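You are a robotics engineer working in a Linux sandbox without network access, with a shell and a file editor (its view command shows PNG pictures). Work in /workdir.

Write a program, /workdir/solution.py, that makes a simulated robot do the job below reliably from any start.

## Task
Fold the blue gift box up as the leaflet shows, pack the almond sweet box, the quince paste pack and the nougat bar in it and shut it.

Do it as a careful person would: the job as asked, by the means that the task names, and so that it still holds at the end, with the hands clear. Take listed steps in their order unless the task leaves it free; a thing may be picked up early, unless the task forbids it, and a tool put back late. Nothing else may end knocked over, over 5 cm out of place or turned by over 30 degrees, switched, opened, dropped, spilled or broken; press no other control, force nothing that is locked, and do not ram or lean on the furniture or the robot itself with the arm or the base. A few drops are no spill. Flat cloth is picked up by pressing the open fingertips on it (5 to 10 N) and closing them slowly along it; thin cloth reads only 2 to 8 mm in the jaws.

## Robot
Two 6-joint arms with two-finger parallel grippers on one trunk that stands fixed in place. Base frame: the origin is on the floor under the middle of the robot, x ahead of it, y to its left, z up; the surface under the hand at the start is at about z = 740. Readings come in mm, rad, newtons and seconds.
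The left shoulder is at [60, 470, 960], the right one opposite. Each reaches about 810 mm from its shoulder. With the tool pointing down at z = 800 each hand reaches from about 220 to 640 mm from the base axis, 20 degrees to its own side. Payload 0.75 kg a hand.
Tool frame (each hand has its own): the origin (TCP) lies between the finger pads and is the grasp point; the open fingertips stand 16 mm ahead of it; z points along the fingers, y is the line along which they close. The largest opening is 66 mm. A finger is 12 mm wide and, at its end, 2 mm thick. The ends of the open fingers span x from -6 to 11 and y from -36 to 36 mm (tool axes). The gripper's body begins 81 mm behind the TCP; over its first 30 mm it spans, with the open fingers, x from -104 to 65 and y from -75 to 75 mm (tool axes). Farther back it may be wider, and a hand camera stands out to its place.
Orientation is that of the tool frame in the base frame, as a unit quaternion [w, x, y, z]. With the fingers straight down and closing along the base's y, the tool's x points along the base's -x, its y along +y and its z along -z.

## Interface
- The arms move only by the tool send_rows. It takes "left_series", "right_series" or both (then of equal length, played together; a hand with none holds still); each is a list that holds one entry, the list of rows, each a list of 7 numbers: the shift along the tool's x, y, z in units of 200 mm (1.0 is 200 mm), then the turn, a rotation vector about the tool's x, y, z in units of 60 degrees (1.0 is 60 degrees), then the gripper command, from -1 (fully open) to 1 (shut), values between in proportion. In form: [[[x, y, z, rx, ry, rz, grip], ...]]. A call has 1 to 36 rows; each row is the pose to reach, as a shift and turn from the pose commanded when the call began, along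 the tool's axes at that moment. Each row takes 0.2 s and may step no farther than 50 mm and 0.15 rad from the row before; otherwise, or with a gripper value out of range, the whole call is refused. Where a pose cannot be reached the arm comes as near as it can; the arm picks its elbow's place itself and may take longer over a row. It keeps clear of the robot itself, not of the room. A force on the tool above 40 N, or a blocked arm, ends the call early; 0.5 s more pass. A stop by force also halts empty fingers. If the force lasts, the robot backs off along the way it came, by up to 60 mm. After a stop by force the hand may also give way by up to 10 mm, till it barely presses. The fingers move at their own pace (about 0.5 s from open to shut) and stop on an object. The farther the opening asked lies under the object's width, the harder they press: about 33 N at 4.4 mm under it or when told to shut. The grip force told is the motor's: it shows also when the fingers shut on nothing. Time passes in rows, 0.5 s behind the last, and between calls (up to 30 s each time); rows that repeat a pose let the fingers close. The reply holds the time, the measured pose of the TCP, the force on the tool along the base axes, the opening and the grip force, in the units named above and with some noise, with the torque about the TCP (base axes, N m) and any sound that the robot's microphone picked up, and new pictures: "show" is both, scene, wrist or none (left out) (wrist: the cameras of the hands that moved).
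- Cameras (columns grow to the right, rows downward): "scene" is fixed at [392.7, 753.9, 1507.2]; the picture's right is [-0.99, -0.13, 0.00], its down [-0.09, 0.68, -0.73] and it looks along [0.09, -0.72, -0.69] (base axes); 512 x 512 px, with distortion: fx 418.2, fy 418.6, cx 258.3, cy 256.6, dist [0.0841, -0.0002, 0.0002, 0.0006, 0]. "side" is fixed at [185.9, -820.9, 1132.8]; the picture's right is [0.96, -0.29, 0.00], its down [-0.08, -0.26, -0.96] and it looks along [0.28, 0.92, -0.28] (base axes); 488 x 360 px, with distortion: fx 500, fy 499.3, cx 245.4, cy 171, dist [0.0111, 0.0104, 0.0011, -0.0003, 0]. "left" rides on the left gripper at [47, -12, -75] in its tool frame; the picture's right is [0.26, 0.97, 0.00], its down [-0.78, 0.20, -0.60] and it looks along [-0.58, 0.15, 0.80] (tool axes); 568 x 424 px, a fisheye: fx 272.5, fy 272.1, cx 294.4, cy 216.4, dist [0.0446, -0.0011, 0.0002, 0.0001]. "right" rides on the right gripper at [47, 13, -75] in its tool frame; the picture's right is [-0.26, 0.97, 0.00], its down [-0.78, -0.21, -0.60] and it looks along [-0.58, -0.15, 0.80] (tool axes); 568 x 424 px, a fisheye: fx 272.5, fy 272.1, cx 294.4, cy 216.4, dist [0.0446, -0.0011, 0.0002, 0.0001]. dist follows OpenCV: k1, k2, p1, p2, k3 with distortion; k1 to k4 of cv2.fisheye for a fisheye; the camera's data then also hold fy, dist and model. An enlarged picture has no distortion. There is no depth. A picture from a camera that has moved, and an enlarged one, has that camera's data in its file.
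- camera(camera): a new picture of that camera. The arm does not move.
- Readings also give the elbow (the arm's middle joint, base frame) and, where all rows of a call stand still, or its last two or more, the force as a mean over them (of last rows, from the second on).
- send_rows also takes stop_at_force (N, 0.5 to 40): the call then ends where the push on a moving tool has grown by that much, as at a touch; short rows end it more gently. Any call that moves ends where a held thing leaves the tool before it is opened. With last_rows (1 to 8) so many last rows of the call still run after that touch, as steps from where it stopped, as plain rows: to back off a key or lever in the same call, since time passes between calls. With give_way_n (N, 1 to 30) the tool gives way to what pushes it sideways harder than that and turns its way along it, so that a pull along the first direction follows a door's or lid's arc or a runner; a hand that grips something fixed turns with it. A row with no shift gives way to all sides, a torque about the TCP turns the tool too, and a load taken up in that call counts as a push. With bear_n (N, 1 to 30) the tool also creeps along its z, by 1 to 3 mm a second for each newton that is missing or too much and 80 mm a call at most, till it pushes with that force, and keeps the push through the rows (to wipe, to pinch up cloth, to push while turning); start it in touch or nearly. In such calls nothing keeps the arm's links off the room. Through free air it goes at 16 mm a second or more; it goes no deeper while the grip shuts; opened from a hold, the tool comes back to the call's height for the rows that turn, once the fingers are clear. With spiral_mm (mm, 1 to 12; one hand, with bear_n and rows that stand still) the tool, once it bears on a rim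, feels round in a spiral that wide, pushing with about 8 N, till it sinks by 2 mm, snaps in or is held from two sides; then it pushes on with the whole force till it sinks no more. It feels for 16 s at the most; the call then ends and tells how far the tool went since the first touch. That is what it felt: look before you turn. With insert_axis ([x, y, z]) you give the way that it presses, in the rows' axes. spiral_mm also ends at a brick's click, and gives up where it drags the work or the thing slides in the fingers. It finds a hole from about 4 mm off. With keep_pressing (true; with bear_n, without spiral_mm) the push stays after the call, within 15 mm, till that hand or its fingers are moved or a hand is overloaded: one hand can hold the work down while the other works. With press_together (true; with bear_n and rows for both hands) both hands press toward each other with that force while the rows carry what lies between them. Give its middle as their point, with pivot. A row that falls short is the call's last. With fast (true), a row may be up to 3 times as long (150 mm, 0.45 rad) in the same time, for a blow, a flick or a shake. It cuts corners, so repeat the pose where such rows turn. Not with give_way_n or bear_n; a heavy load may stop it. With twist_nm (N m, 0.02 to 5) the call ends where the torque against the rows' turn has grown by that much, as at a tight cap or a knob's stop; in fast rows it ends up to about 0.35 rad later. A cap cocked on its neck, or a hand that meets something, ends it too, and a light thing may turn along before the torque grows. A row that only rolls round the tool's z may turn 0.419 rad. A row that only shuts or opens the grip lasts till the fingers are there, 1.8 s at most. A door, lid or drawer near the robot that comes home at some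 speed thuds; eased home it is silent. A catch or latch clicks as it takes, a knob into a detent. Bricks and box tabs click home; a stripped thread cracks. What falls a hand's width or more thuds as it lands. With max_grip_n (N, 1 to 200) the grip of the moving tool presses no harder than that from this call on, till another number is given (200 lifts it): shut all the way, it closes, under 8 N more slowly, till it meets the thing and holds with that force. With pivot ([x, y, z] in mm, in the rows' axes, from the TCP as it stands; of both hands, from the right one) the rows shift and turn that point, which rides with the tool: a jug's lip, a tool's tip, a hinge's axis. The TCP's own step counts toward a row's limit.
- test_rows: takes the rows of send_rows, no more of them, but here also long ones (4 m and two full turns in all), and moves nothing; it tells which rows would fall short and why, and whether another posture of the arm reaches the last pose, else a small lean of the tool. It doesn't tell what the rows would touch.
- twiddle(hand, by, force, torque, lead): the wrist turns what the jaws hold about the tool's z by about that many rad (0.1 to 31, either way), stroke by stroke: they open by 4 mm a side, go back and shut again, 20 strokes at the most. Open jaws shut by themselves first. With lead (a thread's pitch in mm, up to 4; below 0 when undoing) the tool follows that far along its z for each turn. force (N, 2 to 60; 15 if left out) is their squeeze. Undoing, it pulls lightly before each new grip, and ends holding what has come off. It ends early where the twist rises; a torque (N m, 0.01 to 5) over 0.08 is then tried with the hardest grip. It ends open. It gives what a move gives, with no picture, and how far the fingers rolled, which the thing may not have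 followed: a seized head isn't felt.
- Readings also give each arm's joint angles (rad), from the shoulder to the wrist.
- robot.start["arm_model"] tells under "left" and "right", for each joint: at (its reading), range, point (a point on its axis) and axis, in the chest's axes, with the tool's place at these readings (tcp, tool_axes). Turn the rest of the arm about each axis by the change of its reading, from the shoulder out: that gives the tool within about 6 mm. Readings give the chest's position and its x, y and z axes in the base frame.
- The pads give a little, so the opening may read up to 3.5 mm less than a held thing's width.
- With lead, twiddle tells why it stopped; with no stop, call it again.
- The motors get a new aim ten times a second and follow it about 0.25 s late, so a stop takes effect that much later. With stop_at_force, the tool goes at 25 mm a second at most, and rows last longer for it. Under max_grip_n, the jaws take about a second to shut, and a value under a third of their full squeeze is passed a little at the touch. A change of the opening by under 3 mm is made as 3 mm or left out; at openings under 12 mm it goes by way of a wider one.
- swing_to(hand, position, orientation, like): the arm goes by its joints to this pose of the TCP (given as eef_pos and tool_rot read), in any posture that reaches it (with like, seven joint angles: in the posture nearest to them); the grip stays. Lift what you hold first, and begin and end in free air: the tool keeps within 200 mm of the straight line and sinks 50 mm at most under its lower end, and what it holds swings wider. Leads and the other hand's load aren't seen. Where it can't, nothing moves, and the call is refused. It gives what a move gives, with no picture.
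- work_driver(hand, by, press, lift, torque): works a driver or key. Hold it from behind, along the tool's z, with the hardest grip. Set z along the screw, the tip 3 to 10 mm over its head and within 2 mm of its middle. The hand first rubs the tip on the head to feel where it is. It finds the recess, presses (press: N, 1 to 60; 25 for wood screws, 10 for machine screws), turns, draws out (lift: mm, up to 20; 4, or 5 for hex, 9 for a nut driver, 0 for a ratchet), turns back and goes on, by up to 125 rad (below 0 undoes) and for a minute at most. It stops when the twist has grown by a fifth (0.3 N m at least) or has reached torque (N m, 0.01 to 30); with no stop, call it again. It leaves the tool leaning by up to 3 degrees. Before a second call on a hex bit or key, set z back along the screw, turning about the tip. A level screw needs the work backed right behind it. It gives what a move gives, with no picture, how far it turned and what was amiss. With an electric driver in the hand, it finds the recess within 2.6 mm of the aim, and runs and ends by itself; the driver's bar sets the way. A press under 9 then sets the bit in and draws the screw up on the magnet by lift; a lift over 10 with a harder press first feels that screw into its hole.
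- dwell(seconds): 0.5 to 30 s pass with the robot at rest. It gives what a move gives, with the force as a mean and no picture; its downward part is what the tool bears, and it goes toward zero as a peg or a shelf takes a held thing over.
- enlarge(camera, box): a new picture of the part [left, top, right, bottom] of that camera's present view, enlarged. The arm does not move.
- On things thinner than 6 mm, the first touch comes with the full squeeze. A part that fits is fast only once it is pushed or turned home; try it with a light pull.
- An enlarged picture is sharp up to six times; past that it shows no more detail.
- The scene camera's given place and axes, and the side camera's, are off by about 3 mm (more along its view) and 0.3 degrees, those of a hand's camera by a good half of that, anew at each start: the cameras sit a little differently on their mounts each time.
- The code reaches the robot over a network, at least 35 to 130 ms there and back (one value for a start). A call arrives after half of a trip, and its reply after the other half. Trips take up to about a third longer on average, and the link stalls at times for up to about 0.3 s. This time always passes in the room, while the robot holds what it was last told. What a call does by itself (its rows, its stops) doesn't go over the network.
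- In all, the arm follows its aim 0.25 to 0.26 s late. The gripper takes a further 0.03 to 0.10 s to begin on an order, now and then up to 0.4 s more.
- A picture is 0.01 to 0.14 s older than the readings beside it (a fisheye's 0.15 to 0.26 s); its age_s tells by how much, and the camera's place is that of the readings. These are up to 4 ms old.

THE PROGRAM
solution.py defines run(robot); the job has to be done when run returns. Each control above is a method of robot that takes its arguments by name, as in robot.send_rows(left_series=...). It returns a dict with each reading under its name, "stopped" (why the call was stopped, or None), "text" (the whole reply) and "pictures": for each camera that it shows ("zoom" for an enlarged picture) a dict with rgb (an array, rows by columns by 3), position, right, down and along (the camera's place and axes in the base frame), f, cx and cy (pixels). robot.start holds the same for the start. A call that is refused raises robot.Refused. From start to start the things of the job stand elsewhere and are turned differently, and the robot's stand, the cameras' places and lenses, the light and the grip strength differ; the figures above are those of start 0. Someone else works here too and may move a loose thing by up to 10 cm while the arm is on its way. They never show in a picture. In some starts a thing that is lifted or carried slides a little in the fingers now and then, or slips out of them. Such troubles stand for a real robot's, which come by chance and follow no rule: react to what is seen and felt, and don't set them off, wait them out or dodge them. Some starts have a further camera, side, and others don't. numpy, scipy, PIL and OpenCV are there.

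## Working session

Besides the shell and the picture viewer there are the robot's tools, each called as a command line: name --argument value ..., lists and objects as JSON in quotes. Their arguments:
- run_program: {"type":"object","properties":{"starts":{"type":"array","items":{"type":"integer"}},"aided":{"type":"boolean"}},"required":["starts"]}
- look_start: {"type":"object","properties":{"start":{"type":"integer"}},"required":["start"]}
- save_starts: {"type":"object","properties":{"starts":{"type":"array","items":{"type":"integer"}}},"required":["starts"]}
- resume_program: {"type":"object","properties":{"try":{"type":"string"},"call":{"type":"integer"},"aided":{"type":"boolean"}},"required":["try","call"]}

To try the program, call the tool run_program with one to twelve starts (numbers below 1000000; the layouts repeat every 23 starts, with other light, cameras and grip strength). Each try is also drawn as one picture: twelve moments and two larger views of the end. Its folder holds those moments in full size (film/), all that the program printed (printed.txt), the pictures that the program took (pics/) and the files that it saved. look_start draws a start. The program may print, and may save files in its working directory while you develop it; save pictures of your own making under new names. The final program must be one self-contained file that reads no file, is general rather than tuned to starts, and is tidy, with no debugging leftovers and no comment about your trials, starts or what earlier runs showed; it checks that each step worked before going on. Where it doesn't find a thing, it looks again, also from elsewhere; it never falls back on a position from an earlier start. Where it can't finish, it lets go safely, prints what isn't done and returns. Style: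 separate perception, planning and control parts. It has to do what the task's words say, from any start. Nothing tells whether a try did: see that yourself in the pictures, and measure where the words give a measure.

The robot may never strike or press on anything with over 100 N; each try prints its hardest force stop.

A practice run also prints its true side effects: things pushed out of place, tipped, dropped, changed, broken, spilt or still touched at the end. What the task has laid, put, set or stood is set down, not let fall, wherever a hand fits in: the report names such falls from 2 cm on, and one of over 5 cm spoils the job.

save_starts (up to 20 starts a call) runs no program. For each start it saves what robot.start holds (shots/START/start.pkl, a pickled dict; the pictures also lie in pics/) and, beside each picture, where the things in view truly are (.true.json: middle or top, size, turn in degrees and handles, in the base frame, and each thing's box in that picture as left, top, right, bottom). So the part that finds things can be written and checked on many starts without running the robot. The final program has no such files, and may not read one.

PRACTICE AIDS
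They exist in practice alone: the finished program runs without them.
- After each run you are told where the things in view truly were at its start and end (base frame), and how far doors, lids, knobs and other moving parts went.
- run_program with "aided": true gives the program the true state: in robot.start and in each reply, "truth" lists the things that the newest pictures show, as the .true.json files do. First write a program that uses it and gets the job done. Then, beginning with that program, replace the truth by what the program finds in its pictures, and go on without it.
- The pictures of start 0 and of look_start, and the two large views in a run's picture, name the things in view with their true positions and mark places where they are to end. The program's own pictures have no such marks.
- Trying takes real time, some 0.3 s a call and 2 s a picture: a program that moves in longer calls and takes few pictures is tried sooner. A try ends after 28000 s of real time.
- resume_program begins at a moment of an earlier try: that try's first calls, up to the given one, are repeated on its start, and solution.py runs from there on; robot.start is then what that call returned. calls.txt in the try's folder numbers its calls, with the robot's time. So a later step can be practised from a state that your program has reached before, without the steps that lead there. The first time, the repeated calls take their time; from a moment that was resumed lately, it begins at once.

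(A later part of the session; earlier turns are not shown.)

```bash
cd /workdir; cat src/work.py; cat src/arm.py
```

```text
# ---------------------------------------------------------------- control: moves that all steps share
HOLD_FORCE = 26.0


class Hands:
    """Both arms, and what is known of the box."""

    def __init__(self, robot):
        self.link = Link(robot)
        self.left, self.right = Arm(self.link, "left"), Arm(self.link, "right")
        self.left.other, self.right.other = self.right, self.left
        self.box = on_table(350, 150, 0)
        self.angles = dict.fromkeys(PANELS, 0.0)  # of the creases, as expected after the last move
        self.seen = dict(self.angles)  # and as at the last look
        self.locked = set()  # panels that can no longer move
        self.stations = stations_for(self.box)
        self.contents = {}  # the places, in the box frame, of the items that are packed or on their way
        self.pictures = []  # of the last look
        self.holder = None  # the arm that holds the box
        self.false_alarm = False

    def packed_bodies(self):
        return [apply(self.box @ place, item_corners(name, 3)) for name, place in self.contents.items()]

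    def view(self, arm, hidden=()):
        return BoxView(arm.look(), [*arm.other.bodies(), *self.packed_bodies(), *hidden])

    def look(self):
        """Measures where the box is and how far its panels are folded."""
        held = self.holder is not None
        if self.holder is self.left:
            self.let_go()
        before = {name: angle for name, angle in self.seen.items() if abs(angle - self.angles[name]) > 10}
        free = [name for name in PANELS if name in before or abs(self.angles[name]) > 5 and name not in self.locked]
        views, agreement = [], 0
        for goal in box_views(self.left.chain, self.right.goal, self.box, self.angles):
            self.fly(self.left, goal, gap=FULL_GAP)
            views.append(self.view(self.left))
            if len(views) > 1:
                box, angles, agreement = track_box(views, self.box, self.angles, free, before, held)
                if agreement > 0.9:
                    break
        if agreement < 0.7:
            raise Trouble("the box cannot be made out")
        self.false_alarm &= apart(box, self.box) < 8
        self.box, self.angles, self.seen = box, angles, dict(angles)
        self.pictures = [view.picture for view in views]

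    def glance(self, arm, hidden=()):
        """Makes sure, just before a touch, that a box which no hand holds is still where it was."""
        if self.holder is None and not self.false_alarm:
            agreement, area = self.view(arm, hidden).agreement(self.box, self.angles)
            if area > 3000 and agreement < 0.8:
                self.false_alarm = True
                raise Mishap("the box seems to have been moved")
        self.false_alarm = False

    def fly(self, arm, goal, then=(), **options):
        """Takes a hand to a pose in free air, over the box and the board."""
        obstacles = np.vstack([box_points(self.box, self.angles), box_points(self.box, self.seen), BOARD_SIDE])
        arm.move([*arched(arm.route(goal), obstacles), goal, *then], **options)

    def approach(self, arm, before, pose, gap):
        """Takes a hand to a pose at the box, by way of one before it."""
        self.fly(arm, before, gap=gap)
        self.glance(arm)
        arm.move(pose)

    def park(self, arm):
        if np.linalg.norm((arm.goal - parked(arm.name))[:3, 3]) > 20:
            self.fly(arm, parked(arm.name), gap=FULL_GAP)

    def take(self, arm, hold, gap=30, from_above=False):
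        """Grips a panel; hold is the hand's pose in the box frame."""
        pose = self.box @ hold
        self.approach(arm, raised(pose, 50) if from_above else drawn_back(pose, 45), pose, gap)
        arm.settle()
        arm.jaws(0, rows=4)
        if not 1 < arm.gap < 13:
            raise Mishap("the jaws have not shut on the card")

    def release(self, arm, by):
        arm.jaws(30)
        arm.move(drawn_back(arm.goal, by))

    def lift_off(self, arm, by=90):
        arm.move([arm.goal, raised(arm.goal, 12), drawn_back(raised(arm.goal, 12), by)])

    def hold_down(self, arm, spot):
        """Presses the floor to the table with shut fingers, so that the box cannot slide."""
        if self.holder is not arm:
            self.make_room(arm)
            pose = self.box @ spot
            self.approach(arm, drawn_back(pose, 110), raised(pose, 6), 0)
            arm.bear(pose, HOLD_FORCE)
            self.holder = arm

    def hold_front(self, arm, v=-22, force=8):
        """Grips the front wall and presses it down."""
        if self.holder is not arm:
            self.make_room(arm)
            self.take(arm, front_grip(arm.name, v), from_above=True)
            arm.move(arm.goal, push=-force * EZ)
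            self.holder = arm

    def make_room(self, arm):
        self.let_go()
        self.park(arm.other)

    def let_go(self):
        """The hand that holds the box leaves it."""
        arm, self.holder = self.holder, None
        if arm is None:
            return
        if arm.height < 15:
            self.lift_off(arm)
        else:
            arm.move(arm.goal)
            arm.jaws(30)
            arm.move([raised(arm.goal, 40), frame(pos=60 * EZ - 10 * self.box[:3, 0]) @ arm.goal])
        if arm is self.right:
            self.park(arm)

    def withdraw(self):
        """After a mishap: a hand that was at work opens and backs away."""
        for arm in (self.left, self.right):
            if arm is not self.holder:
                arm.forget_aim()
                arm.jaws(np.clip(arm.gap + 12, 30, FULL_GAP), max_grip_n=200)
                for back, up in ((25, 5), (40, 25)) if arm.height < 200 else ():
                    try:
                        arm.move(raised(drawn_back(arm.goal, back), up), step=12)
                    except Mishap:
                        arm.jaws(FULL_GAP)
        if self.holder is not self.right:
            self.park(self.right)

    def clear_hands(self):
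        self.let_go()
        for arm in (self.left, self.right):
            self.park(arm)

    def give_up(self):
        """Lets go of everything, as far as that can be done."""
        for step in (self.withdraw, self.clear_hands):
            try:
                step()
            except (Mishap, Trouble) as trouble:
                print(f"Letting go: {trouble}")

    def drag(self, places):
        """Slides the flat blank under the fingertips of both hands."""
        way, ways, pushes = [self.box] + spaced(self.box, places, 12, 0.08), {}, {}
        spots = drag_spots((self.left.chain, self.right.chain), way, self.angles)
        for arm, spot in zip((self.left, self.right), spots):
            track = np.array([apply(place, spot) for place in way])
            start, *ways[arm] = (dragging(arm.chain, point) for point in track)
            self.approach(arm, raised(start, 60), raised(start, 6), 0)
            push = arm.bear(start, 17)
            pushes[arm] = [5.5 * step / max(np.linalg.norm(step), 2) - push * EZ for step in np.diff(track, axis=0)]
            self.holder = self.left
        self.holder = None
        try:
            move_together(ways, pushes)
        finally:
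            self.box = place_from(spots, [apply(arm.pose, TIP * EZ) for arm in ways])
        move_together({arm: [raised(arm.goal, up) for up in (0, 0, 5, 12, 30)] for arm in ways},
                      {arm: [share * arm.push[2] * EZ for share in (1, 0.3, 0, 0, 0)] for arm in ways})
        self.park(self.right)

    def slide(self, arm, hold, places):
        """Grips a wall from above, and leads the box over the table."""
        self.take(arm, hold, gap=34, from_above=True)
        try:
            arm.move([place @ hold for place in spaced(self.box, places, 25, 0.1)], stay=1, carrying=True)
        finally:
            self.box = levelled(arm.pose @ inv(hold))
        self.holder = arm
        self.let_go()

    def bring(self, station):
        """Brings the box to a station, unless it is near there, by whatever can be held of it so far."""
        flat, covered = self.angles["front"] < 45, self.contents and self.angles["lid"] > -8
        for tolerance in (12, 10, 12, 16, 20):
            places = way_to(self.stations[station], self.box)
            if covered or apart(self.box, places[-1]) < tolerance * (1.6 if flat else 1):
                return
            if "left outer" in self.locked:
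                self.make_room(self.right)
                self.slide(self.right, front_grip("right", 25), places)
            else:
                self.make_room(self.left)
                if "right outer" in self.locked:
                    self.slide(self.left, side_grip(), places)
                elif flat:
                    self.drag(places)
                else:
                    self.slide(self.left, gripping("front", self.angles, (-97, 35), (1, 0)), places)
            self.look()
        raise Trouble("the box cannot be brought to where the hands reach it")


# ---------------------------------------------------------------- control
JOINTS = [0, 1, 3, 4, 5, 6]
FULL_GAP = 66.0
TIP = 16.0
TIP_MIDDLE = 2.6
# How far friction keeps each joint from its aim (rad) when it moves up or down.
LAG_UP = np.array([-4.2, -6.7, -9.6, -2.5, 0.0, -5.5]) * 1e-3
LAG_DOWN = np.array([5.3, 17.0, 7.6, 3.5, 4.0, 6.0]) * 1e-3
STIFFNESS = np.array([80, 180, 180, 60, 80, 30]) * 1e3  # of the joints, N mm / rad


class Mishap(Exception):
    """A move that went wrong. The step may be tried again."""


class Trouble(Exception):
    """A step that cannot be completed."""


class Link:
    """The robot's controls, its latest readings, and the number of clicks that it has heard."""

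    def __init__(self, robot):
        self.robot, self.readings, self.clicks = robot, dict(robot.start), 0

    def call(self, control, **arguments):
        try:
            reply = getattr(self.robot, control)(**arguments)
        except self.robot.Refused as refusal:
            raise Mishap(f"{control} was refused: {refusal}") from None
        self.readings.update(reply)
        self.clicks += sum(line.count("click") for line in reply["text"].splitlines() if line.startswith("heard"))
        return reply

    def wait(self, seconds):
        self.call("dwell", seconds=seconds)


class Chain:
    """The kinematics of one arm."""

    def __init__(self, model, chest):
        self.at = np.array(model["at"])[JOINTS]
        self.range = np.array(model["range"])[JOINTS]
        self.points = np.array(model["point"])[JOINTS] + chest
        self.axes = np.array([unit(model["axis"][j]) for j in JOINTS])
        u, _, v = np.linalg.svd(np.array(model["tool_axes"]).T)
        self.home = frame(u @ v, np.array(model["tcp"]) + chest)

    def links(self, q):
        """The tool's pose, and each joint's point and axis."""
        rot, pos, points, axes = np.eye(3), np.zeros(3), [], []
        for p, a, d in zip(self.points, self.axes, q - self.at):
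            points.append(rot @ p + pos)
            axes.append(rot @ a)
            rot = rot @ rot_of(a * d)
            pos = points[-1] - rot @ p
        return frame(rot, pos) @ self.home, np.array(points), np.array(axes)

    def pose(self, q):
        return self.links(q)[0]

    def solve(self, pose, q):
        """The joint angles near q that give the pose, or come nearest to it."""
        q = np.array(q, float)
        for _ in range(40):
            now, points, axes = self.links(q)
            error = np.r_[pose[:3, 3] - now[:3, 3], 200 * vec_of(pose[:3, :3] @ now[:3, :3].T)]
            if np.abs(error).max() < 0.01:
                break
            jac = np.vstack([np.cross(axes, now[:3, 3] - points).T, 200 * axes.T])
            step = np.linalg.solve(jac.T @ jac + 4 * np.eye(6), jac.T @ error)
            q += step * min(1, 0.4 / np.abs(step).max())
            q[2] = max(q[2], 0.15)
        return q

    def posture(self, pose):
        """The joint angles for a pose, with the elbow up and the wrist not flipped."""
        q = self.solve(pose, self.at)
        if q[4] < 0:
            q = self.solve(pose, q * [1, 1, 1, 1, -1, 1] + [0, 0, 0, np.pi, 0, np.pi])
        return np.radians(wrap(np.degrees(q)))

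    def reaches(self, pose, q):
        return (np.linalg.norm(self.pose(q)[:3, 3] - pose[:3, 3]) < 1
                and (q > self.range[:, 0] + 0.04).all() and (q < self.range[:, 1] - 0.04).all())


def spaced(start, goals, step, angle=0.11, least=1):
    """Poses from start through the goals, at most step (mm) and angle (rad) apart."""
    out = []
    for goal in goals:
        length = np.linalg.norm(goal[:3, 3] - start[:3, 3])
        rotation = np.linalg.norm(vec_of(start[:3, :3].T @ goal[:3, :3]))
        n = max(1, least, int(np.ceil(max(length / step, rotation / angle))))
        out += [blend(start, goal, (i + 1) / n) for i in range(n)]
        start = goal
    return out


class Arm:
    """Moves one hand in true coordinates, allowing for joint offsets and friction."""

    def __init__(self, link, name):
        self.link, self.readings, self.name, self.side = link, link.readings, name, SIDE[name]
        self.chain = Chain(self.readings["arm_model"][name], np.array(self.readings["chest position"]))
        self.offset = np.zeros(6)
        self.mount = np.eye(4)
        self.camera = inv(self.read) @ Picture(self.readings["pictures"][name]).pose
        self.asked_gap = FULL_GAP
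        self.other = None
        self.forget_aim()

    def forget_aim(self):
        self.sent, self.goal, self.push, self.lag = self.read, self.pose, np.zeros(3), np.zeros(6)

    def recalibrate(self, offset, mount):
        self.goal = self.chain.pose(self.chain.solve(self.goal, self.q + self.offset) - self.offset + offset)
        self.offset, self.mount = offset, mount

    @property
    def read(self):
        w, x, y, z = self.readings[self.name + "_tool_rot"]
        return frame(Rotation.from_quat([x, y, z, w]).as_matrix(), self.readings[self.name + "_eef_pos"])

    @property
    def q(self):
        return self.chain.solve(self.read, np.array(self.readings[self.name + "_joint angles"])[JOINTS])

    @property
    def pose(self):
        return self.chain.pose(self.q + self.offset)

    @property
    def height(self):
        """Of the fingers' ends over the table."""
        return apply(self.goal, TIP * EZ)[2] - TABLE_Z

    @property
    def gap(self):
        return self.readings[self.name + "_finger_gap"]

    @property
    def squeeze(self):
        return self.readings[self.name + "_grasp_force"]

    @property
    def force(self):
        return np.array(self.readings[self.name + "_wrist_force"])

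    def series(self, poses, gaps):
        """This hand's argument of send_rows."""
        steps = [inv(self.sent) @ pose for pose in poses]
        return {self.name + "_series": [[[*(d[:3, 3] / 200).tolist(), *(vec_of(d[:3, :3]) / (np.pi / 3)).tolist(),
                                          float(1 - 2 * gap / FULL_GAP)] for d, gap in zip(steps, gaps)]]}

    def send(self, poses, gaps, **options):
        stopped = self.link.call("send_rows", **self.series(poses, gaps), **options)["stopped"]
        self.sent = self.read if stopped else poses[-1]
        if stopped:
            push, self.push = self.push, np.zeros(3)
            self.other.press_again(0.85 if self.other.overloaded(stopped) else 1)
            self.push = push
        return stopped

    def lead(self, poses, pushes):
        """What to command so that the hand comes to the given poses and pushes so hard there."""
        q, lag, out = self.q, self.lag, []
        for pose, push in zip(poses, pushes):
            new = self.chain.solve(pose, q + self.offset) - self.offset
            _, points, axes = self.chain.links(new)
            down = LAG_DOWN.copy()
            down[1] += 7.5e-5 * (np.linalg.norm((points[4] - points[1])[:2]) - 430)
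            bend = np.cross(axes, apply(pose, TIP * EZ) - points) @ push / STIFFNESS
            lag = lag + np.clip(np.abs(new - q) / 0.004, 0, 1) * (np.where(new > q, LAG_UP, down) - lag)
            q = new
            out.append(self.chain.pose(q + bend - lag))
        return out, lag

    def move(self, goals, step=35, gap=None, push=None, free=True, stay=0, carrying=False, **options):
        """Goes along straight lines through the goals. A stop on the way is a Mishap.

        gap is the opening of the jaws and push the force of the fingertips, each one in all or
        one for each goal; free says that the hand ends in free air, so that its readings tell
        what was last commanded.
        """
        goals = [goals] if isinstance(goals, np.ndarray) else list(goals)
        widths = np.broadcast_to(self.asked_gap if gap is None else gap, len(goals))
        forces = np.broadcast_to(0.0 if push is None else push, (len(goals), 3))
        poses, gaps, pushes = [], [], []
        for goal, width, force in zip(goals, widths, forces):
            start, before = (poses[-1], pushes[-1]) if poses else (self.goal, self.push)
            part = spaced(start, [goal], step, least=int(np.linalg.norm(force - before) / 3))
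            poses += part
            gaps += [width] * len(part)
            pushes += list(np.linspace(before, force, len(part) + 1)[1:])
        for series in (poses, gaps, pushes):
            series += series[-1:] * stay
        stops = 0
        while poses:
            count = min(len(poses), 30)
            while True:
                led, lag = self.lead(poses[:count], pushes)
                parts = [spaced(a, [b], 48, 0.145) for a, b in zip([self.sent] + led, led)]
                if sum(map(len, parts)) <= 36:
                    break
                count -= 3
            self.asked_gap = gaps[count - 1]
            stopped = self.send(sum(parts, []), [g for g, part in zip(gaps, parts) for _ in part], **options)
            if stopped:
                # Card that yields between the jaws is reported as a thing that has left them.
                stops += 1
                if carrying or stops > 8 or not ("left the tool" in stopped or self.other.overloaded(stopped)):
                    self.forget_aim()
                    raise Mishap(stopped)
                row = int(re.search(r"row (\d+)", stopped).group(1))
                count = int(np.searchsorted(np.cumsum([len(part) for part in parts]), row))
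            else:
                self.goal, self.push, self.lag = poses[count - 1], pushes[count - 1], lag
                if free and push is None:
                    self.sent = blend(self.sent, self.chain.pose(self.q - lag), 0.7)
            poses, gaps, pushes = poses[count:], gaps[count:], pushes[count:]

    def overloaded(self, stopped):
        """Whether a stop is due to this hand's push."""
        return self.push.any() and f"({self.name} hand): the force" in stopped

    def press_again(self, share):
        """A stop takes back the commands of both hands: this one takes up a share of its push again."""
        self.sent = self.read
        if self.push.any():
            push, self.push = share * self.push, np.zeros(3)
            self.move(self.goal, push=push)

    def bear(self, pose, force):
        """Sets the fingertips down at pose, and presses till force is read. Returns the push that this takes."""
        push = force / 3.5
        self.move([pose] * 2, push=[-2 * EZ, -push * EZ], step=3)
        push += np.clip(0.8 * (force - self.force[2]), -2, force / 2)
        self.move(pose, push=-push * EZ)
        return push

    def settle(self, within=1.5):
        for _ in range(2):
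            if np.linalg.norm(self.pose[:3, 3] - self.goal[:3, 3]) > within:
                self.move(self.goal, stay=1)

    def route(self, goal):
        """Poses on the way to a goal in free air: the fingers on a straight line, the joints evenly."""
        first, last = self.q + self.offset, self.chain.posture(goal)
        if not self.chain.reaches(goal, last):
            raise Trouble(f"the {self.name} arm does not reach where it has to go")
        start, way = self.goal, []
        n = 2 + int(max(np.abs(last - first).max() / 0.1, np.linalg.norm(goal[:3, 3] - start[:3, 3]) / 33))
        for s in np.linspace(0, 1, n):
            pose = self.chain.pose((1 - s) * first + s * last)
            pose[:3, 3] = (1 - s) * start[:3, 3] + s * goal[:3, 3]
            way.append(pose)
        return way

    def jaws(self, gap, rows=3, **options):
        self.asked_gap = gap
        self.send([self.sent] * rows, [gap] * rows, **options)

    def bodies(self):
        """The corners of convex bodies that cover the hand and the end of the forearm."""
        pose, points, _ = self.chain.links(self.q + self.offset)
        forearm = [cuboid(p - 45, p + 45) for p in (points[4], points[4] + 180 * unit(points[2] - points[4]))]
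        parts = [finger_corners(self.gap + 4, side) for side in (1, -1)] + [
            cuboid((-30, -80, -100), (62, 80, -68)), cuboid((-130, -28, -140), (30, 28, -85)),
            cuboid((-42, -42, -240), (42, 42, -90))]
        return [apply(pose, part) for part in parts] + [np.vstack(forearm)]

    def look(self):
        """A picture from the hand's camera, with the camera's true pose."""
        self.link.wait(0.5)
        picture = Picture(self.link.call("camera", camera=self.name)["pictures"][self.name])
        picture.hand, picture.q, picture.given = self.name, self.q, picture.pose
        picture.tool, picture.gap = self.pose, self.gap
        picture.pose = self.camera_pose(picture.q, picture.given, self.offset, self.mount)
        return picture

    def camera_pose(self, q, given, offset, mount):
        return self.chain.pose(q + offset) @ inv(self.chain.pose(q)) @ given @ mount


def move_together(ways, pushes):
    """Moves the arms in step. Both map each arm to a list; the poses lie close together."""
    link, count = next(iter(ways)).link, len(next(iter(ways.values())))
    for part in (slice(first, first + 30) for first in range(0, count, 30)):
        series, led = {}, {}
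        for arm, way in ways.items():
            led[arm], arm.lag = arm.lead(way[part], pushes[arm][part])
        lead_in = max(len(spaced(arm.sent, led[arm][:1], 45, 0.14)) for arm in ways)
        for arm, way in ways.items():
            rows = spaced(arm.sent, led[arm][:1], 45, 0.14, lead_in) + led[arm][1:]
            series.update(arm.series(rows, [arm.asked_gap] * len(rows)))
            arm.sent, arm.goal, arm.push = rows[-1], way[part][-1], pushes[arm][part][-1]
        stopped = link.call("send_rows", **series)["stopped"]
        if stopped:
            for arm in ways:
                arm.forget_aim()
            raise Mishap(stopped)
```

```bash
cd /workdir; cat src/job.py
```

```text
# ---------------------------------------------------------------- control: the single steps
SETTING_TIME = 10.0  # for which a crease is held overbent, so that it keeps more of the bend


class Steps(Hands):
    """Each step notes the angles that it is going to leave as soon as it is at the panel."""

    def survey(self):
        """Finds the blank, and calibrates both hands on it. Returns whether all views agree."""
        views = []
        for arm in (self.left, self.right):
            self.park(arm.other)
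            found = 0
            for index in range(len(SURVEY[arm.name])):
                self.fly(arm, survey_view(arm.name, index, self.box))
                picture = arm.look()
                seen, weight, share = fit_blank(picture, spot_blank(picture)[0])
                if share > 0.6:
                    views.append((picture, seen, weight))
                    found += 1
                    if len(views) == 1:
                        self.box = levelled(picture.pose @ seen)
            if found < 4:
                return False
        self.park(self.right)
        self.box, misfits = calibrate({"left": self.left, "right": self.right}, views)
        self.stations = stations_for(self.box)
        note("views", len(views), np.array(misfits), self.box[:2, 3], yaw_of(self.box))
        return np.sort(misfits)[-2] < 7

    def pry(self, name):
        """Lifts a flat panel's edge: one fingertip stands on the crease, the other presses on the
        cut edge, and the hand tilts."""
        arm, wide = self.left, min(FULL_GAP, PRYING[name][1] + 5)

        def pose(angle, gap):
            return self.box @ prying(name, wide, angle, gap)

        self.approach(arm, raised(pose(-2.3, wide), 60), raised(pose(-2.3, wide), 8), wide)
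        self.angles[name] = 21
        arm.settle()
        push = arm.bear(pose(-2.3, wide), 25)
        arm.move(pose(-2.3, wide - 4.5), gap=0, push=-push * EZ, stay=6, max_grip_n=9)
        gap = arm.gap
        for start, stop, step, more in ((-2.3, 15, 4, 2), (15, 53, 6, 4), (53, 22, 6, -2)):
            arm.move([pose(a, gap) for a in sweep(start, stop, step=step)], push=-(push + more) * EZ)
        arm.move([pose(22, FULL_GAP)] * 2, gap=FULL_GAP, push=[-push / 2 * EZ, -3 * EZ], max_grip_n=200)
        self.lift_off(arm)

    def raise_front(self):
        arm, at = self.right, self.box @ crease("front", {}, 30)

        def through(force, *keys):
            way = sweep(*keys)
            arm.move([at @ lifting(*key, flip=-1) for key in way], step=9, gap=way[:, 3],
                     push=[at[:3, :3] @ turn(-EY, a)[:3, :3] @ [0, 0, force] for a in way[:, 1]])

        self.hold_down(self.left, pressing([38, 0, CARD], 25, 0, 90))
        start = at @ lifting(68, 4, 30, flip=-1)
        self.approach(arm, raised(start, 10), start, FULL_GAP)
        self.angles.update({"front": 90, "left front ear": -40, "right front ear": -40})
        arm.settle()
        through(0, (68, 4, 30, 66), (51, 5, 34, 66))
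        through(2, (51, 5, 34, 66), (48, 45, 42, 66), (48, 100, 42, 40), (48, 136, 45, 26))
        through(9, (48, 136, 45, 26), (48, 152, 45, 26))
        self.link.wait(1.5 * SETTING_TIME)
        through(0, (48, 148, 45, 26), (50, 75, 42, 40), (90, 70, 42, 40))
        self.park(arm)

    def take_lid(self):
        """Slips a finger under the tuck flap, and on under the lid."""
        arm, gap = self.left, 56
        at = self.box @ crease("tuck", {}, 0)
        self.approach(arm, raised(at @ lifting(66, 4, 50, gap), 10), at @ lifting(66, 4, 50, gap), gap)
        arm.settle()
        arm.move(at @ lifting(42, 5, 50, gap), step=5)
        arm.move(self.box @ under_tuck(15, 22, gap), step=8)
        arm.move([self.box @ under_tuck(tuck, 76, gap) for tuck in (15, 0)], step=8)
        arm.move([self.box @ lid_grip(12, 25) @ frame(pos=[0, 1.5 - g / 2, 0]) for g in (42, 28, 14, 3)],
                 gap=[42, 28, 14, 0], stay=3)
        if not 1 < arm.gap < 6:
            raise Mishap("the jaws have not shut on the lid")

    def raise_back(self):
        """Stands the back wall up by the lid."""
        arm, out = self.left, self.box[:3, 0]

        def through(*keys):
            """Keys are (back wall's angle, lid's slope, pull along the lid, push across the wall, push down)."""
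            way = sweep(*keys)
            arm.move([self.box @ lid_grip(b, s) for b, s in way[:, :2]], step=10,
                     push=[pull * (cd(s) * out + sd(s) * EZ) + push * (cd(b) * EZ - sd(b) * out) - down * EZ
                           for b, s, pull, push, down in way])

        keys = [(12, 25, 0, 0, 0), (35, 35, 3, 1.5, 0), (55, 35, 3, 2, 0), (60, 22, 2, 2, 0), (88, 42, 0, 2.5, 5),
                (102, 56, 0, 1.5, 8)]
        self.hold_down(self.right, pressing([10, 25, CARD], 28, 145, 0))
        back, slope = self.angles["back"], self.angles["back"] + self.angles["lid"]
        if slope < 20 and back < 20:
            self.take_lid()
        else:
            self.approach(arm, self.box @ lid_grip(back, slope, 185), self.box @ lid_grip(back, slope), 50)
            arm.jaws(0, rows=4)
            keys = [(back, slope, 0, 0, 0)] + [key for key in keys if key[0] > min(back, 100)]
        self.angles.update({"back": 90, "lid": -28, "tuck": 11, "left back ear": -40, "right back ear": -40})
        through(*keys)
        self.let_go()
        through(keys[-1], (112, 68, 0, 0.5, 8), (135, 90, 0, 0, 6))
        through((135, 90, 0, 0, 6), (150, 103, 0, 0, 18))
        self.link.wait(1.5 * SETTING_TIME)
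        through((150, 103, 0, 0, 4), (125, 97, 0, 0, 1), (88, 62, 0, 0, 1))
        arm.jaws(30)
        arm.move(self.box @ lid_grip(88, 62, 185), step=20)

    def hold_for(self, side):
        """The right hand holds the box while the left one builds that side."""
        if side == "right":
            self.hold_down(self.right, pressing([-10, 64, CARD], 38, 92, 25))
        else:
            self.hold_front(self.right, 25, 12)

    def fold_ear(self, side, wall, to=148):
        arm, name, wall_angle = self.left, f"{side} {wall} ear", np.clip(self.angles[wall], 80, 88)

        def pose(angle):
            return self.box @ behind_ear(side, wall, wall_angle, angle)[0]

        self.hold_for(side)
        stops = (-62, 10, 45, 90, to)
        self.approach(arm, drawn_back(pose(stops[0]), 100), pose(stops[0]), behind_ear(side, wall, 90, stops[0])[1])
        self.angles[name] = 88
        for way in (sweep(a, b, step=10) for a, b in zip(stops, stops[1:])):
            arm.move([pose(a) for a in way], gap=[behind_ear(side, wall, 90, a)[1] for a in way], step=9)
        self.link.wait(SETTING_TIME)
        aside = frame(pos=SIDE[side] * 20 * self.box[:3, 1]) @ pose(105)
        arm.move([pose(a) for a in sweep(to, 105, step=15)] + [aside], step=15)
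        self.lift_off(arm, 60)

    def expect_flap(self, side, outer, rim, inner):
        self.angles.update({f"{side} outer": outer, f"{side} rim": rim, f"{side} inner": inner})

    def lift_flap(self, side):
        """Bends the outer wall up from under the inner one, so that the flap stays off the table."""
        arm = self.left

        def through(*keys, step=7, speed=12):
            way = sweep(*keys, step=step)
            arm.move([self.box @ under_flap(side, *key) for key in way], gap=way[:, 5], step=speed)

        self.hold_for(side)
        start = [self.box @ astride(side, x, z, 45, 66) for x, z in ((142, 15), (138, 4), (113, 4))]
        self.approach(arm, start[0], start[1], FULL_GAP)
        self.expect_flap(side, 40, 5, 26)
        arm.settle()
        arm.move(start[2], step=6)
        through((0, 0, 15, 20, 45, 66), (30, 8, 28, 20, 45, 66))
        through((30, 8, 28, 20, 45, 66), (60, 15, 35, 22, 40, 66), (90, 22, 42, 24, 30, 50))
        through((90, 22, 42, 24, 30, 50), (35, 5, 25, 22, 45, 66), (25, 0, 10, -15, 45, 66), step=12, speed=20)

    def crease_rim(self, side):
        """Pushes the flap upright by the corner between rim and inner wall, and presses the rim down.

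        Without this, the inner wall's crease takes nearly the whole turn and the tabs stay too high.
        """
        arm = self.left

        def pose(*key):
            return self.box @ butting(side, *key)

        self.hold_for(side)
        self.approach(arm, pose(100, 42, 60), pose(75, 38, 60), 0)
        self.expect_flap(side, 52, 48, 26)
        arm.move([pose(*key) for key in sweep((75, 38, 60), (48, 46, 60), (30, 61, 58), (10, 70.5, 56))], step=10)
        arm.settle()
        keys = [(1.2, 72.8, 50), (-0.5, 72.8, 42), (-2.3, 71.8, 32), (-4, 69.2, 18), (-4.5, 65.5, 0)]
        arm.move([pose(*key) for key in keys], step=3,
                 push=[force * pose(*key)[:3, 2] for key, force in zip(keys, (4, 10, 15, 17, 17))])
        self.link.wait(SETTING_TIME / 2)
        arm.move([arm.goal, pose(0, 75, 0), pose(25, 85, 10), pose(70, 90, 30)], step=15)

    def straddle(self, side, *keys, step=4):
        way = sweep(*keys, step=step)
        self.left.move([self.box @ astride(side, *key) for key in way], gap=way[:, 3], step=10)

    def roll_flap(self, side):
        """One finger stands the outer wall up, the other turns the inner wall down into the box."""
        self.hold_for(side)
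        self.fly(self.left, self.box @ astride(side, 100, 25, 65, 66), gap=FULL_GAP)
        self.expect_flap(side, 90, 85, 95)
        self.straddle(side, (100, 25, 65, 66), (58, 37, 65, 66), (16, 43, 65, 66), (4, 50, 40, 58), (2.5, 55, 15, 54),
                      (2.5, 53, 0, 50), step=6)
        self.straddle(side, (2.5, 53, 0, 50), (2.5, 54, 0, 24), (2.5, 44, 0, 22), (2.5, 38, 0, 24), (2.5, 17, 0, 35))
        self.draw_tabs_in(side)

    def pinch_wall(self, side):
        """Takes a side wall again whose tabs have not found their slots."""
        self.hold_for(side)
        self.fly(self.left, self.box @ astride(side, 12, 78, 0, 44), gap=44)
        self.straddle(side, (12, 78, 0, 44), (12, 30, 0, 44), (2.5, 17, 0, 35), step=8)
        self.draw_tabs_in(side)

    def draw_tabs_in(self, side):
        """The jaws close low and without pressing down, lest the tabs jam on the floor. Then they
        slide down the wall in a light pinch, which draws the tabs into their slots."""
        arm = self.left
        self.straddle(side, (2.5, 17, 0, 35), (3.5, 18, -3, 24), (4.5, 20, -5, 14))
        arm.move(self.box @ astride(side, 2.5, 20, -2, 10), gap=0, stay=5, max_grip_n=9)
        note("   pinch", arm.gap)
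        if arm.gap > 3.4 * CARD:
            arm.move(arm.goal, stay=5, max_grip_n=200)
            note("   hard", arm.gap)
        arm.move([self.box @ astride(side, 2.5, z, -2, 10) for z in (17, 10)], push=[-12 * EZ, -16 * EZ], step=3, stay=1,
                 max_grip_n=9)
        note("   down", apply(inv(self.box) @ arm.pose, TIP * EZ), arm.force, arm.gap, arm.squeeze)
        arm.move([self.box @ astride(side, x, z, 0, 26) for x, z in [(10, 14)] * 3 + [(10, 78), (45, 120)]], gap=26,
                 max_grip_n=200)

    def press_rim(self, side):
        """Presses the tabs home."""
        arm = self.left
        over, on = (self.box @ butting(side, -3.5, z, -8, 180) for z in (78, 65))
        self.hold_for(side)
        self.fly(arm, over, gap=0)
        arm.settle(1)
        arm.bear(on, 26)
        arm.move([on, raised(over, 6)])

    def start_wing(self, arm):
        """Bends a wing part of the way in the jaws: a mere push would only swing the lid."""
        lid, name = self.angles["lid"], f"{arm.name} wing"
        now = (lid, self.angles[name])
        self.take(arm, wing_grip(arm.name, *now), gap=60)
        self.angles.update({"lid": -22, name: 52})
        arm.move([self.box @ wing_grip(arm.name, *key) for key in sweep(now, (-18, now[1] + 15), (-16, 96))])
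        self.link.wait(SETTING_TIME / 2)
        arm.move([self.box @ wing_grip(arm.name, *key) for key in sweep((-16, 96), (-22, 52))])
        self.release(arm, 55)

    def fold_wing(self, arm, to):
        """One finger turns the wing forwards while the other goes behind the lid; they pinch it."""
        lid, name, pinch = self.angles["lid"], f"{arm.name} wing", 4.5 + 42 * sd(to)

        def through(*keys, step=7):
            way = sweep(*keys, step=step)
            arm.move([self.box @ behind_wing(arm.name, *key) for key in way], gap=way[:, 4], step=12)

        start = (lid - 3, min(self.angles[name] - 28, 50), 36, 0, 60)
        pose = self.box @ behind_wing(arm.name, *start)
        self.approach(arm, drawn_back(pose, 40), pose, 50)
        self.angles[name] = 88
        through(start, (lid, 60, 35, 0, 66), (lid, 90, 34, 0, 66))
        through((lid, 90, 34, 0, 66), (lid, 125, 38, 0, 50))
        through((lid, 125, 38, 0, 50), (lid + 2, 145, 42, 0, 34), (lid + 4, to, 42, 0, pinch))
        self.link.wait(SETTING_TIME)
        through((lid + 4, to, 42, 0, pinch), (lid + 4, 125, 44, 0, 60), (lid + 2, 90, 44, 0, 66),
                (lid + 2, 60, 52, 0, 66), step=14)
        arm.move(drawn_back(arm.goal, 50))

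    def fold_tuck(self):
        arm, now = self.left, (self.angles["lid"], self.angles["tuck"])
        self.hold_front(self.right)
        self.take(arm, tuck_grip(*now), gap=FULL_GAP)
        self.angles.update(lid=-22, tuck=48)
        arm.move([self.box @ tuck_grip(*key) for key in sweep(now, (-22, 104))])
        arm.move([self.box @ tuck_grip(*key) for key in sweep((-22, 104), (-22, 52), step=10)])
        self.release(arm, 60)

    def lead_lid(self, pose, *keys, **options):
        """Keys are the arguments of pose, and the push along the lid towards its crease."""
        way = sweep(*keys, step=5)
        self.left.move([self.box @ pose(*key[:-1]) for key in way], gap=way[:, -2], step=10,
                       push=[key[-1] * self.box[:3, :3] @ [sd(key[0]), 0, -cd(key[0])] for key in way], **options)

    def lead_tuck_in(self):
        """Pinches the corner between lid and tuck, and turns it down till the tuck is in the box.

        The tuck is bent while the lid is still upright: later, the push on it would slide the box.
        """
        arm, lid, tuck = self.left, self.angles["lid"], self.angles["tuck"]
        start, at = (lid - 4, tuck - 14, np.interp(lid, [-34, -18, 10, 55], [12, -10, -14, 0]), 60, 0), max(lid + 8, 14)
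        bent, lean = (max(lid + 14, -14) if lid < 0 else lid + 2, max(68, tuck), -10, 60, 2), at - 31
        pose = self.box @ on_tuck(*start[:-1])
        self.approach(arm, raised(pose, 30), pose, 60)
        self.angles.update(lid=90, tuck=90)
        self.lead_lid(on_tuck, start, bent, (max(at - 9, lid + 3), 85, lean + 3, 60, 3), (at - 2, 105, lean + 3, 48, 4))
        self.lead_lid(on_tuck, (at - 2, 105, lean + 3, 48, 4), (at, 117, lean, 40, 4.5), stay=3, max_grip_n=10)
        self.lead_lid(on_lid, (at, lean, 40, 4.5), (max(at, 45), max(lean, 15), 40, 2), (max(at, 58), max(lean, 27), 40, 1))
        self.lead_lid(on_lid, (max(at, 58), max(lean, 27), 40, 1), (72, 37, 40, 0))
        if arm.squeeze > 5.5:
            raise Mishap("the lid catches on something")
        self.lead_lid(on_lid, (72, 37, 40, 0), (77, 22, 46, 0), max_grip_n=200)
        self.lead_lid(on_lid, (77, 22, 46, 0), (78, 12, 66, 0))

    def shut_lid(self):
        arm = self.left
        self.make_room(arm)
        if self.angles["lid"] < 68:
            self.lead_tuck_in()
        else:
            self.fly(arm, self.box @ on_lid(60, 12, 66), gap=FULL_GAP)
            self.angles.update(lid=90, tuck=90)
        self.lead_lid(on_lid, (78, 12, 66, 0), (93, 12, 66, 0))
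        arm.move(arm.goal, push=-6 * EZ)
        self.link.wait(SETTING_TIME)
        arm.move(raised(arm.goal, 50))

    def inspect(self, name, place):
        """An item's pose from a close look at a place, or None if it is not near there."""
        arm, size = self.right, ITEMS[name].size
        for pose in item_views(arm.chain, place, size, box_points(self.box, self.angles))[:3]:
            self.fly(arm, pose, gap=size[1] + 18)
            found = locate_item(arm.look(), name, [place], 110)
            if found is not None:
                return found
        return None

    def find(self, name):
        """Where an item lies, on the board or on the table."""
        for x, y in SEARCH:
            self.fly(self.right, search_view(x, y), gap=FULL_GAP)
            picture = self.right.look()
            score, place = max((spot_item(picture, name, raised(on_table(x, y, 0), height), 200)
                                for height in (BOARD_HEIGHT, 0)), key=lambda found: found[0])
            note("   far", name[0], "%.2f" % score)
            place = self.inspect(name, place) if score > 0.41 and not lies_in(self.box, place) else None
            if place is not None:
                return place
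        raise Mishap(f"the {name} is not to be seen")

    def pick(self, name, place):
        """Grips an item and lifts it. Returns the hand's pose for putting it back."""
        arm, size = self.right, ITEMS[name].size
        grip = picking(arm.chain, place, size)
        self.fly(arm, drawn_back(grip, 60), then=[drawn_back(grip, 24)])
        found = locate_item(arm.look(), name, [place], 20)
        if found is None:
            arm.move(drawn_back(grip, 60))
            found = self.inspect(name, place)
            self.fly(arm, drawn_back(grip, 60))
        if found is None or np.linalg.norm((found - place)[:3, 3]) > 8:
            raise Mishap(f"the {name} has been moved")
        grip = found @ inv(place) @ grip
        arm.move(grip, step=12)
        arm.settle()
        arm.jaws(0, rows=7, max_grip_n=6.5)
        if not self.holds(name):
            raise Mishap(f"the jaws have not shut on the {name}")
        self.contents[name] = frame(pos=[0, PACKED[name][0], CARD])
        arm.move(raised(grip, 60), carrying=True)
        return grip

    def holds(self, name):
        return abs(self.right.gap - ITEMS[name].size[1] + 1) < 6

    def find_in_hand(self, name, held, over):
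        """How the item lies in the fingers. The hand is over the box."""
        arm = self.right
        for up, tilt in ((0, 0), (25, 18), (25, -18)):
            if tilt:
                arm.move(raised(over, up) @ turn(EX, tilt), carrying=True)
            picture = arm.look()
            pose = locate_item(picture, name, [picture.tool @ turn(EY, a, 12 * EZ) @ held for a in (0, 12, -12, 24, -24)],
                               25, (0, 180), tilting=8)
            if pose is not None and self.holds(name):
                self.glance(arm, [apply(pose, item_corners(name, 4))])
                return inv(picture.tool) @ pose
        raise Mishap(f"the {name} has slipped")

    def put_in(self, name):
        """Sets the held item down in the box, allowing for the way it lies in the fingers."""
        arm, size = self.right, ITEMS[name].size
        held = inv(item_grip(size))
        over = raised(self.box @ setting_down(name, held, self.contents), 72)
        self.fly(arm, raised(over, 28), then=[over], carrying=True)
        held = self.find_in_hand(name, held, over)
        goal = self.box @ setting_down(name, held, self.contents)
        arm.move(raised(goal, 66), carrying=True)
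        arm.move(raised(goal, 20), step=15, carrying=True)
        arm.settle(1)
        arm.move(goal, step=7, stay=1)
        arm.jaws(size[1] + 5, max_grip_n=200)
        arm.move([drawn_back(goal, 25), raised(drawn_back(goal, 25), 45)], step=15)

    def put_back(self, name, grip):
        arm = self.right
        arm.move(raised(arm.goal, max(0, 130 - arm.height)))
        self.fly(arm, raised(grip, 90), then=[raised(grip, 20)])
        arm.move(raised(grip, 2), step=7, stay=1)
        arm.jaws(ITEMS[name].size[1] + 18, max_grip_n=200)

    def pack(self, name):
        self.make_room(self.right)
        grip = self.pick(name, self.find(name))
        try:
            self.put_in(name)
        except Mishap:
            if self.holds(name) and self.right.asked_gap == 0:
                self.put_back(name, grip)
            raise
        self.park(self.right)

    def is_packed(self, name):
        """Whether the last look showed a lifted item in the box."""
        if self.contents.pop(name, None) is not None:
            area, place = max((spot_lump(picture, self.box, self.packed_bodies()) for picture in self.pictures),
                              key=lambda found: found[0])
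            note("   lump", area, place[:2, 3])
            if area > 900:
                self.contents[name] = place
        return name in self.contents


# ---------------------------------------------------------------- the job
TRIES = 5


class Job(Steps):
    def attempt(self, what, station, step, done, tries=TRIES):
        """Does a step at a station, and looks; again if it is not done."""
        for _ in range(tries):
            if done():
                return
            try:
                self.bring(station)
                step()
                self.look()
            except Mishap as mishap:
                print(f"Trying to {what}: {mishap}")
                self.withdraw()
                self.look()
        if not done():
            raise Trouble(f"could not {what}")

    def bend(self, name, least, station, step):
        self.attempt(f"fold the panel '{name}'", station, step, lambda: self.angles[name] > least)

    def find_blank(self):
        if not any(self.survey() for _ in range(TRIES)):
            raise Trouble("the flat box is not to be seen")
        self.look()

    def lift_edges(self):
        for name, station in (("left inner", "flaps"), ("right inner", "flaps"), ("front", "ends"), ("tuck", "ends")):
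            self.bend(name, 11, station, lambda: self.pry(name))

    def raise_walls(self):
        self.bend("front", 85, "ends", self.raise_front)
        self.bend("back", 84, "back", self.raise_back)

    def build_side(self, side):
        outer, rim, inner = (f"{side} {part}" for part in ("outer", "rim", "inner"))
        clicks, history = self.link.clicks, [None]

        def curl():
            return self.angles[rim] + self.angles[inner]

        def rolled_in():
            return self.angles[outer] > 78 and curl() > 155

        def next_step():
            if self.link.clicks > clicks and history[-1] != self.press_rim:
                step = self.press_rim
            elif rolled_in():
                step = self.press_rim if history[-1] == self.pinch_wall else self.pinch_wall
            elif history[-1] == self.crease_rim and curl() > (66 if history.count(self.crease_rim) < 2 else 50):
                step = self.roll_flap
            else:
                step = self.crease_rim
            step(side)
            history.append(step)

        for wall in ("back", "front"):
            self.bend(f"{side} {wall} ear", 70, side, lambda: self.fold_ear(side, wall))
        self.bend(outer, 25, side, lambda: self.lift_flap(side))
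        self.attempt(f"roll the {side} inner wall in till its tabs click", side, next_step,
                     lambda: history[-1] == self.press_rim and self.link.clicks > clicks and rolled_in(), 3 * TRIES)
        built = dict.fromkeys((outer, rim, inner, f"{side} front ear", f"{side} back ear", "front", "back"), 90.0)
        self.locked.update(built)
        self.angles.update(built)
        self.seen.update(built)

    def pack_items(self):
        for name in ITEMS:
            self.attempt(f"pack the {name}", "packing", lambda: self.pack(name), lambda: self.is_packed(name))

    def fold_lid_flaps(self):
        def wing(arm):
            name = f"{arm.name} wing"
            self.hold_front(arm.other)
            if self.angles[name] < 35:
                self.start_wing(arm)
            self.fold_wing(arm, 162 if self.seen[name] < 65 else 166)
            if arm is self.right:
                self.park(arm)

        self.bend("right wing", 87, "lid", lambda: wing(self.right))
        self.bend("tuck", 35, "lid", self.fold_tuck)
        self.bend("left wing", 87, "lid", lambda: wing(self.left))

    def shut(self):
        self.bend("lid", 84, "lid", self.shut_lid)

    def stages(self):
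        return [("find the flat box", self.find_blank),
                ("lift the edges of its flaps", self.lift_edges),
                ("raise its front and back walls", self.raise_walls),
                ("build its right side", lambda: self.build_side("right")),
                ("build its left side", lambda: self.build_side("left")),
                ("pack the sweets", self.pack_items),
                ("fold the lid's wings and tuck flap", self.fold_lid_flaps),
                ("shut the lid", self.shut)]


def run(robot):
    job = Job(robot)
    stages = job.stages()
    for index, (_, stage) in enumerate(stages):
        try:
            stage()
        except (Mishap, Trouble) as trouble:
            job.give_up()
            print(f"Stopped: {trouble}. Not done: {', '.join(what for what, _ in stages[index:])}.")
            return
    job.clear_hands()
    print("The box is folded, packed and shut.")
```

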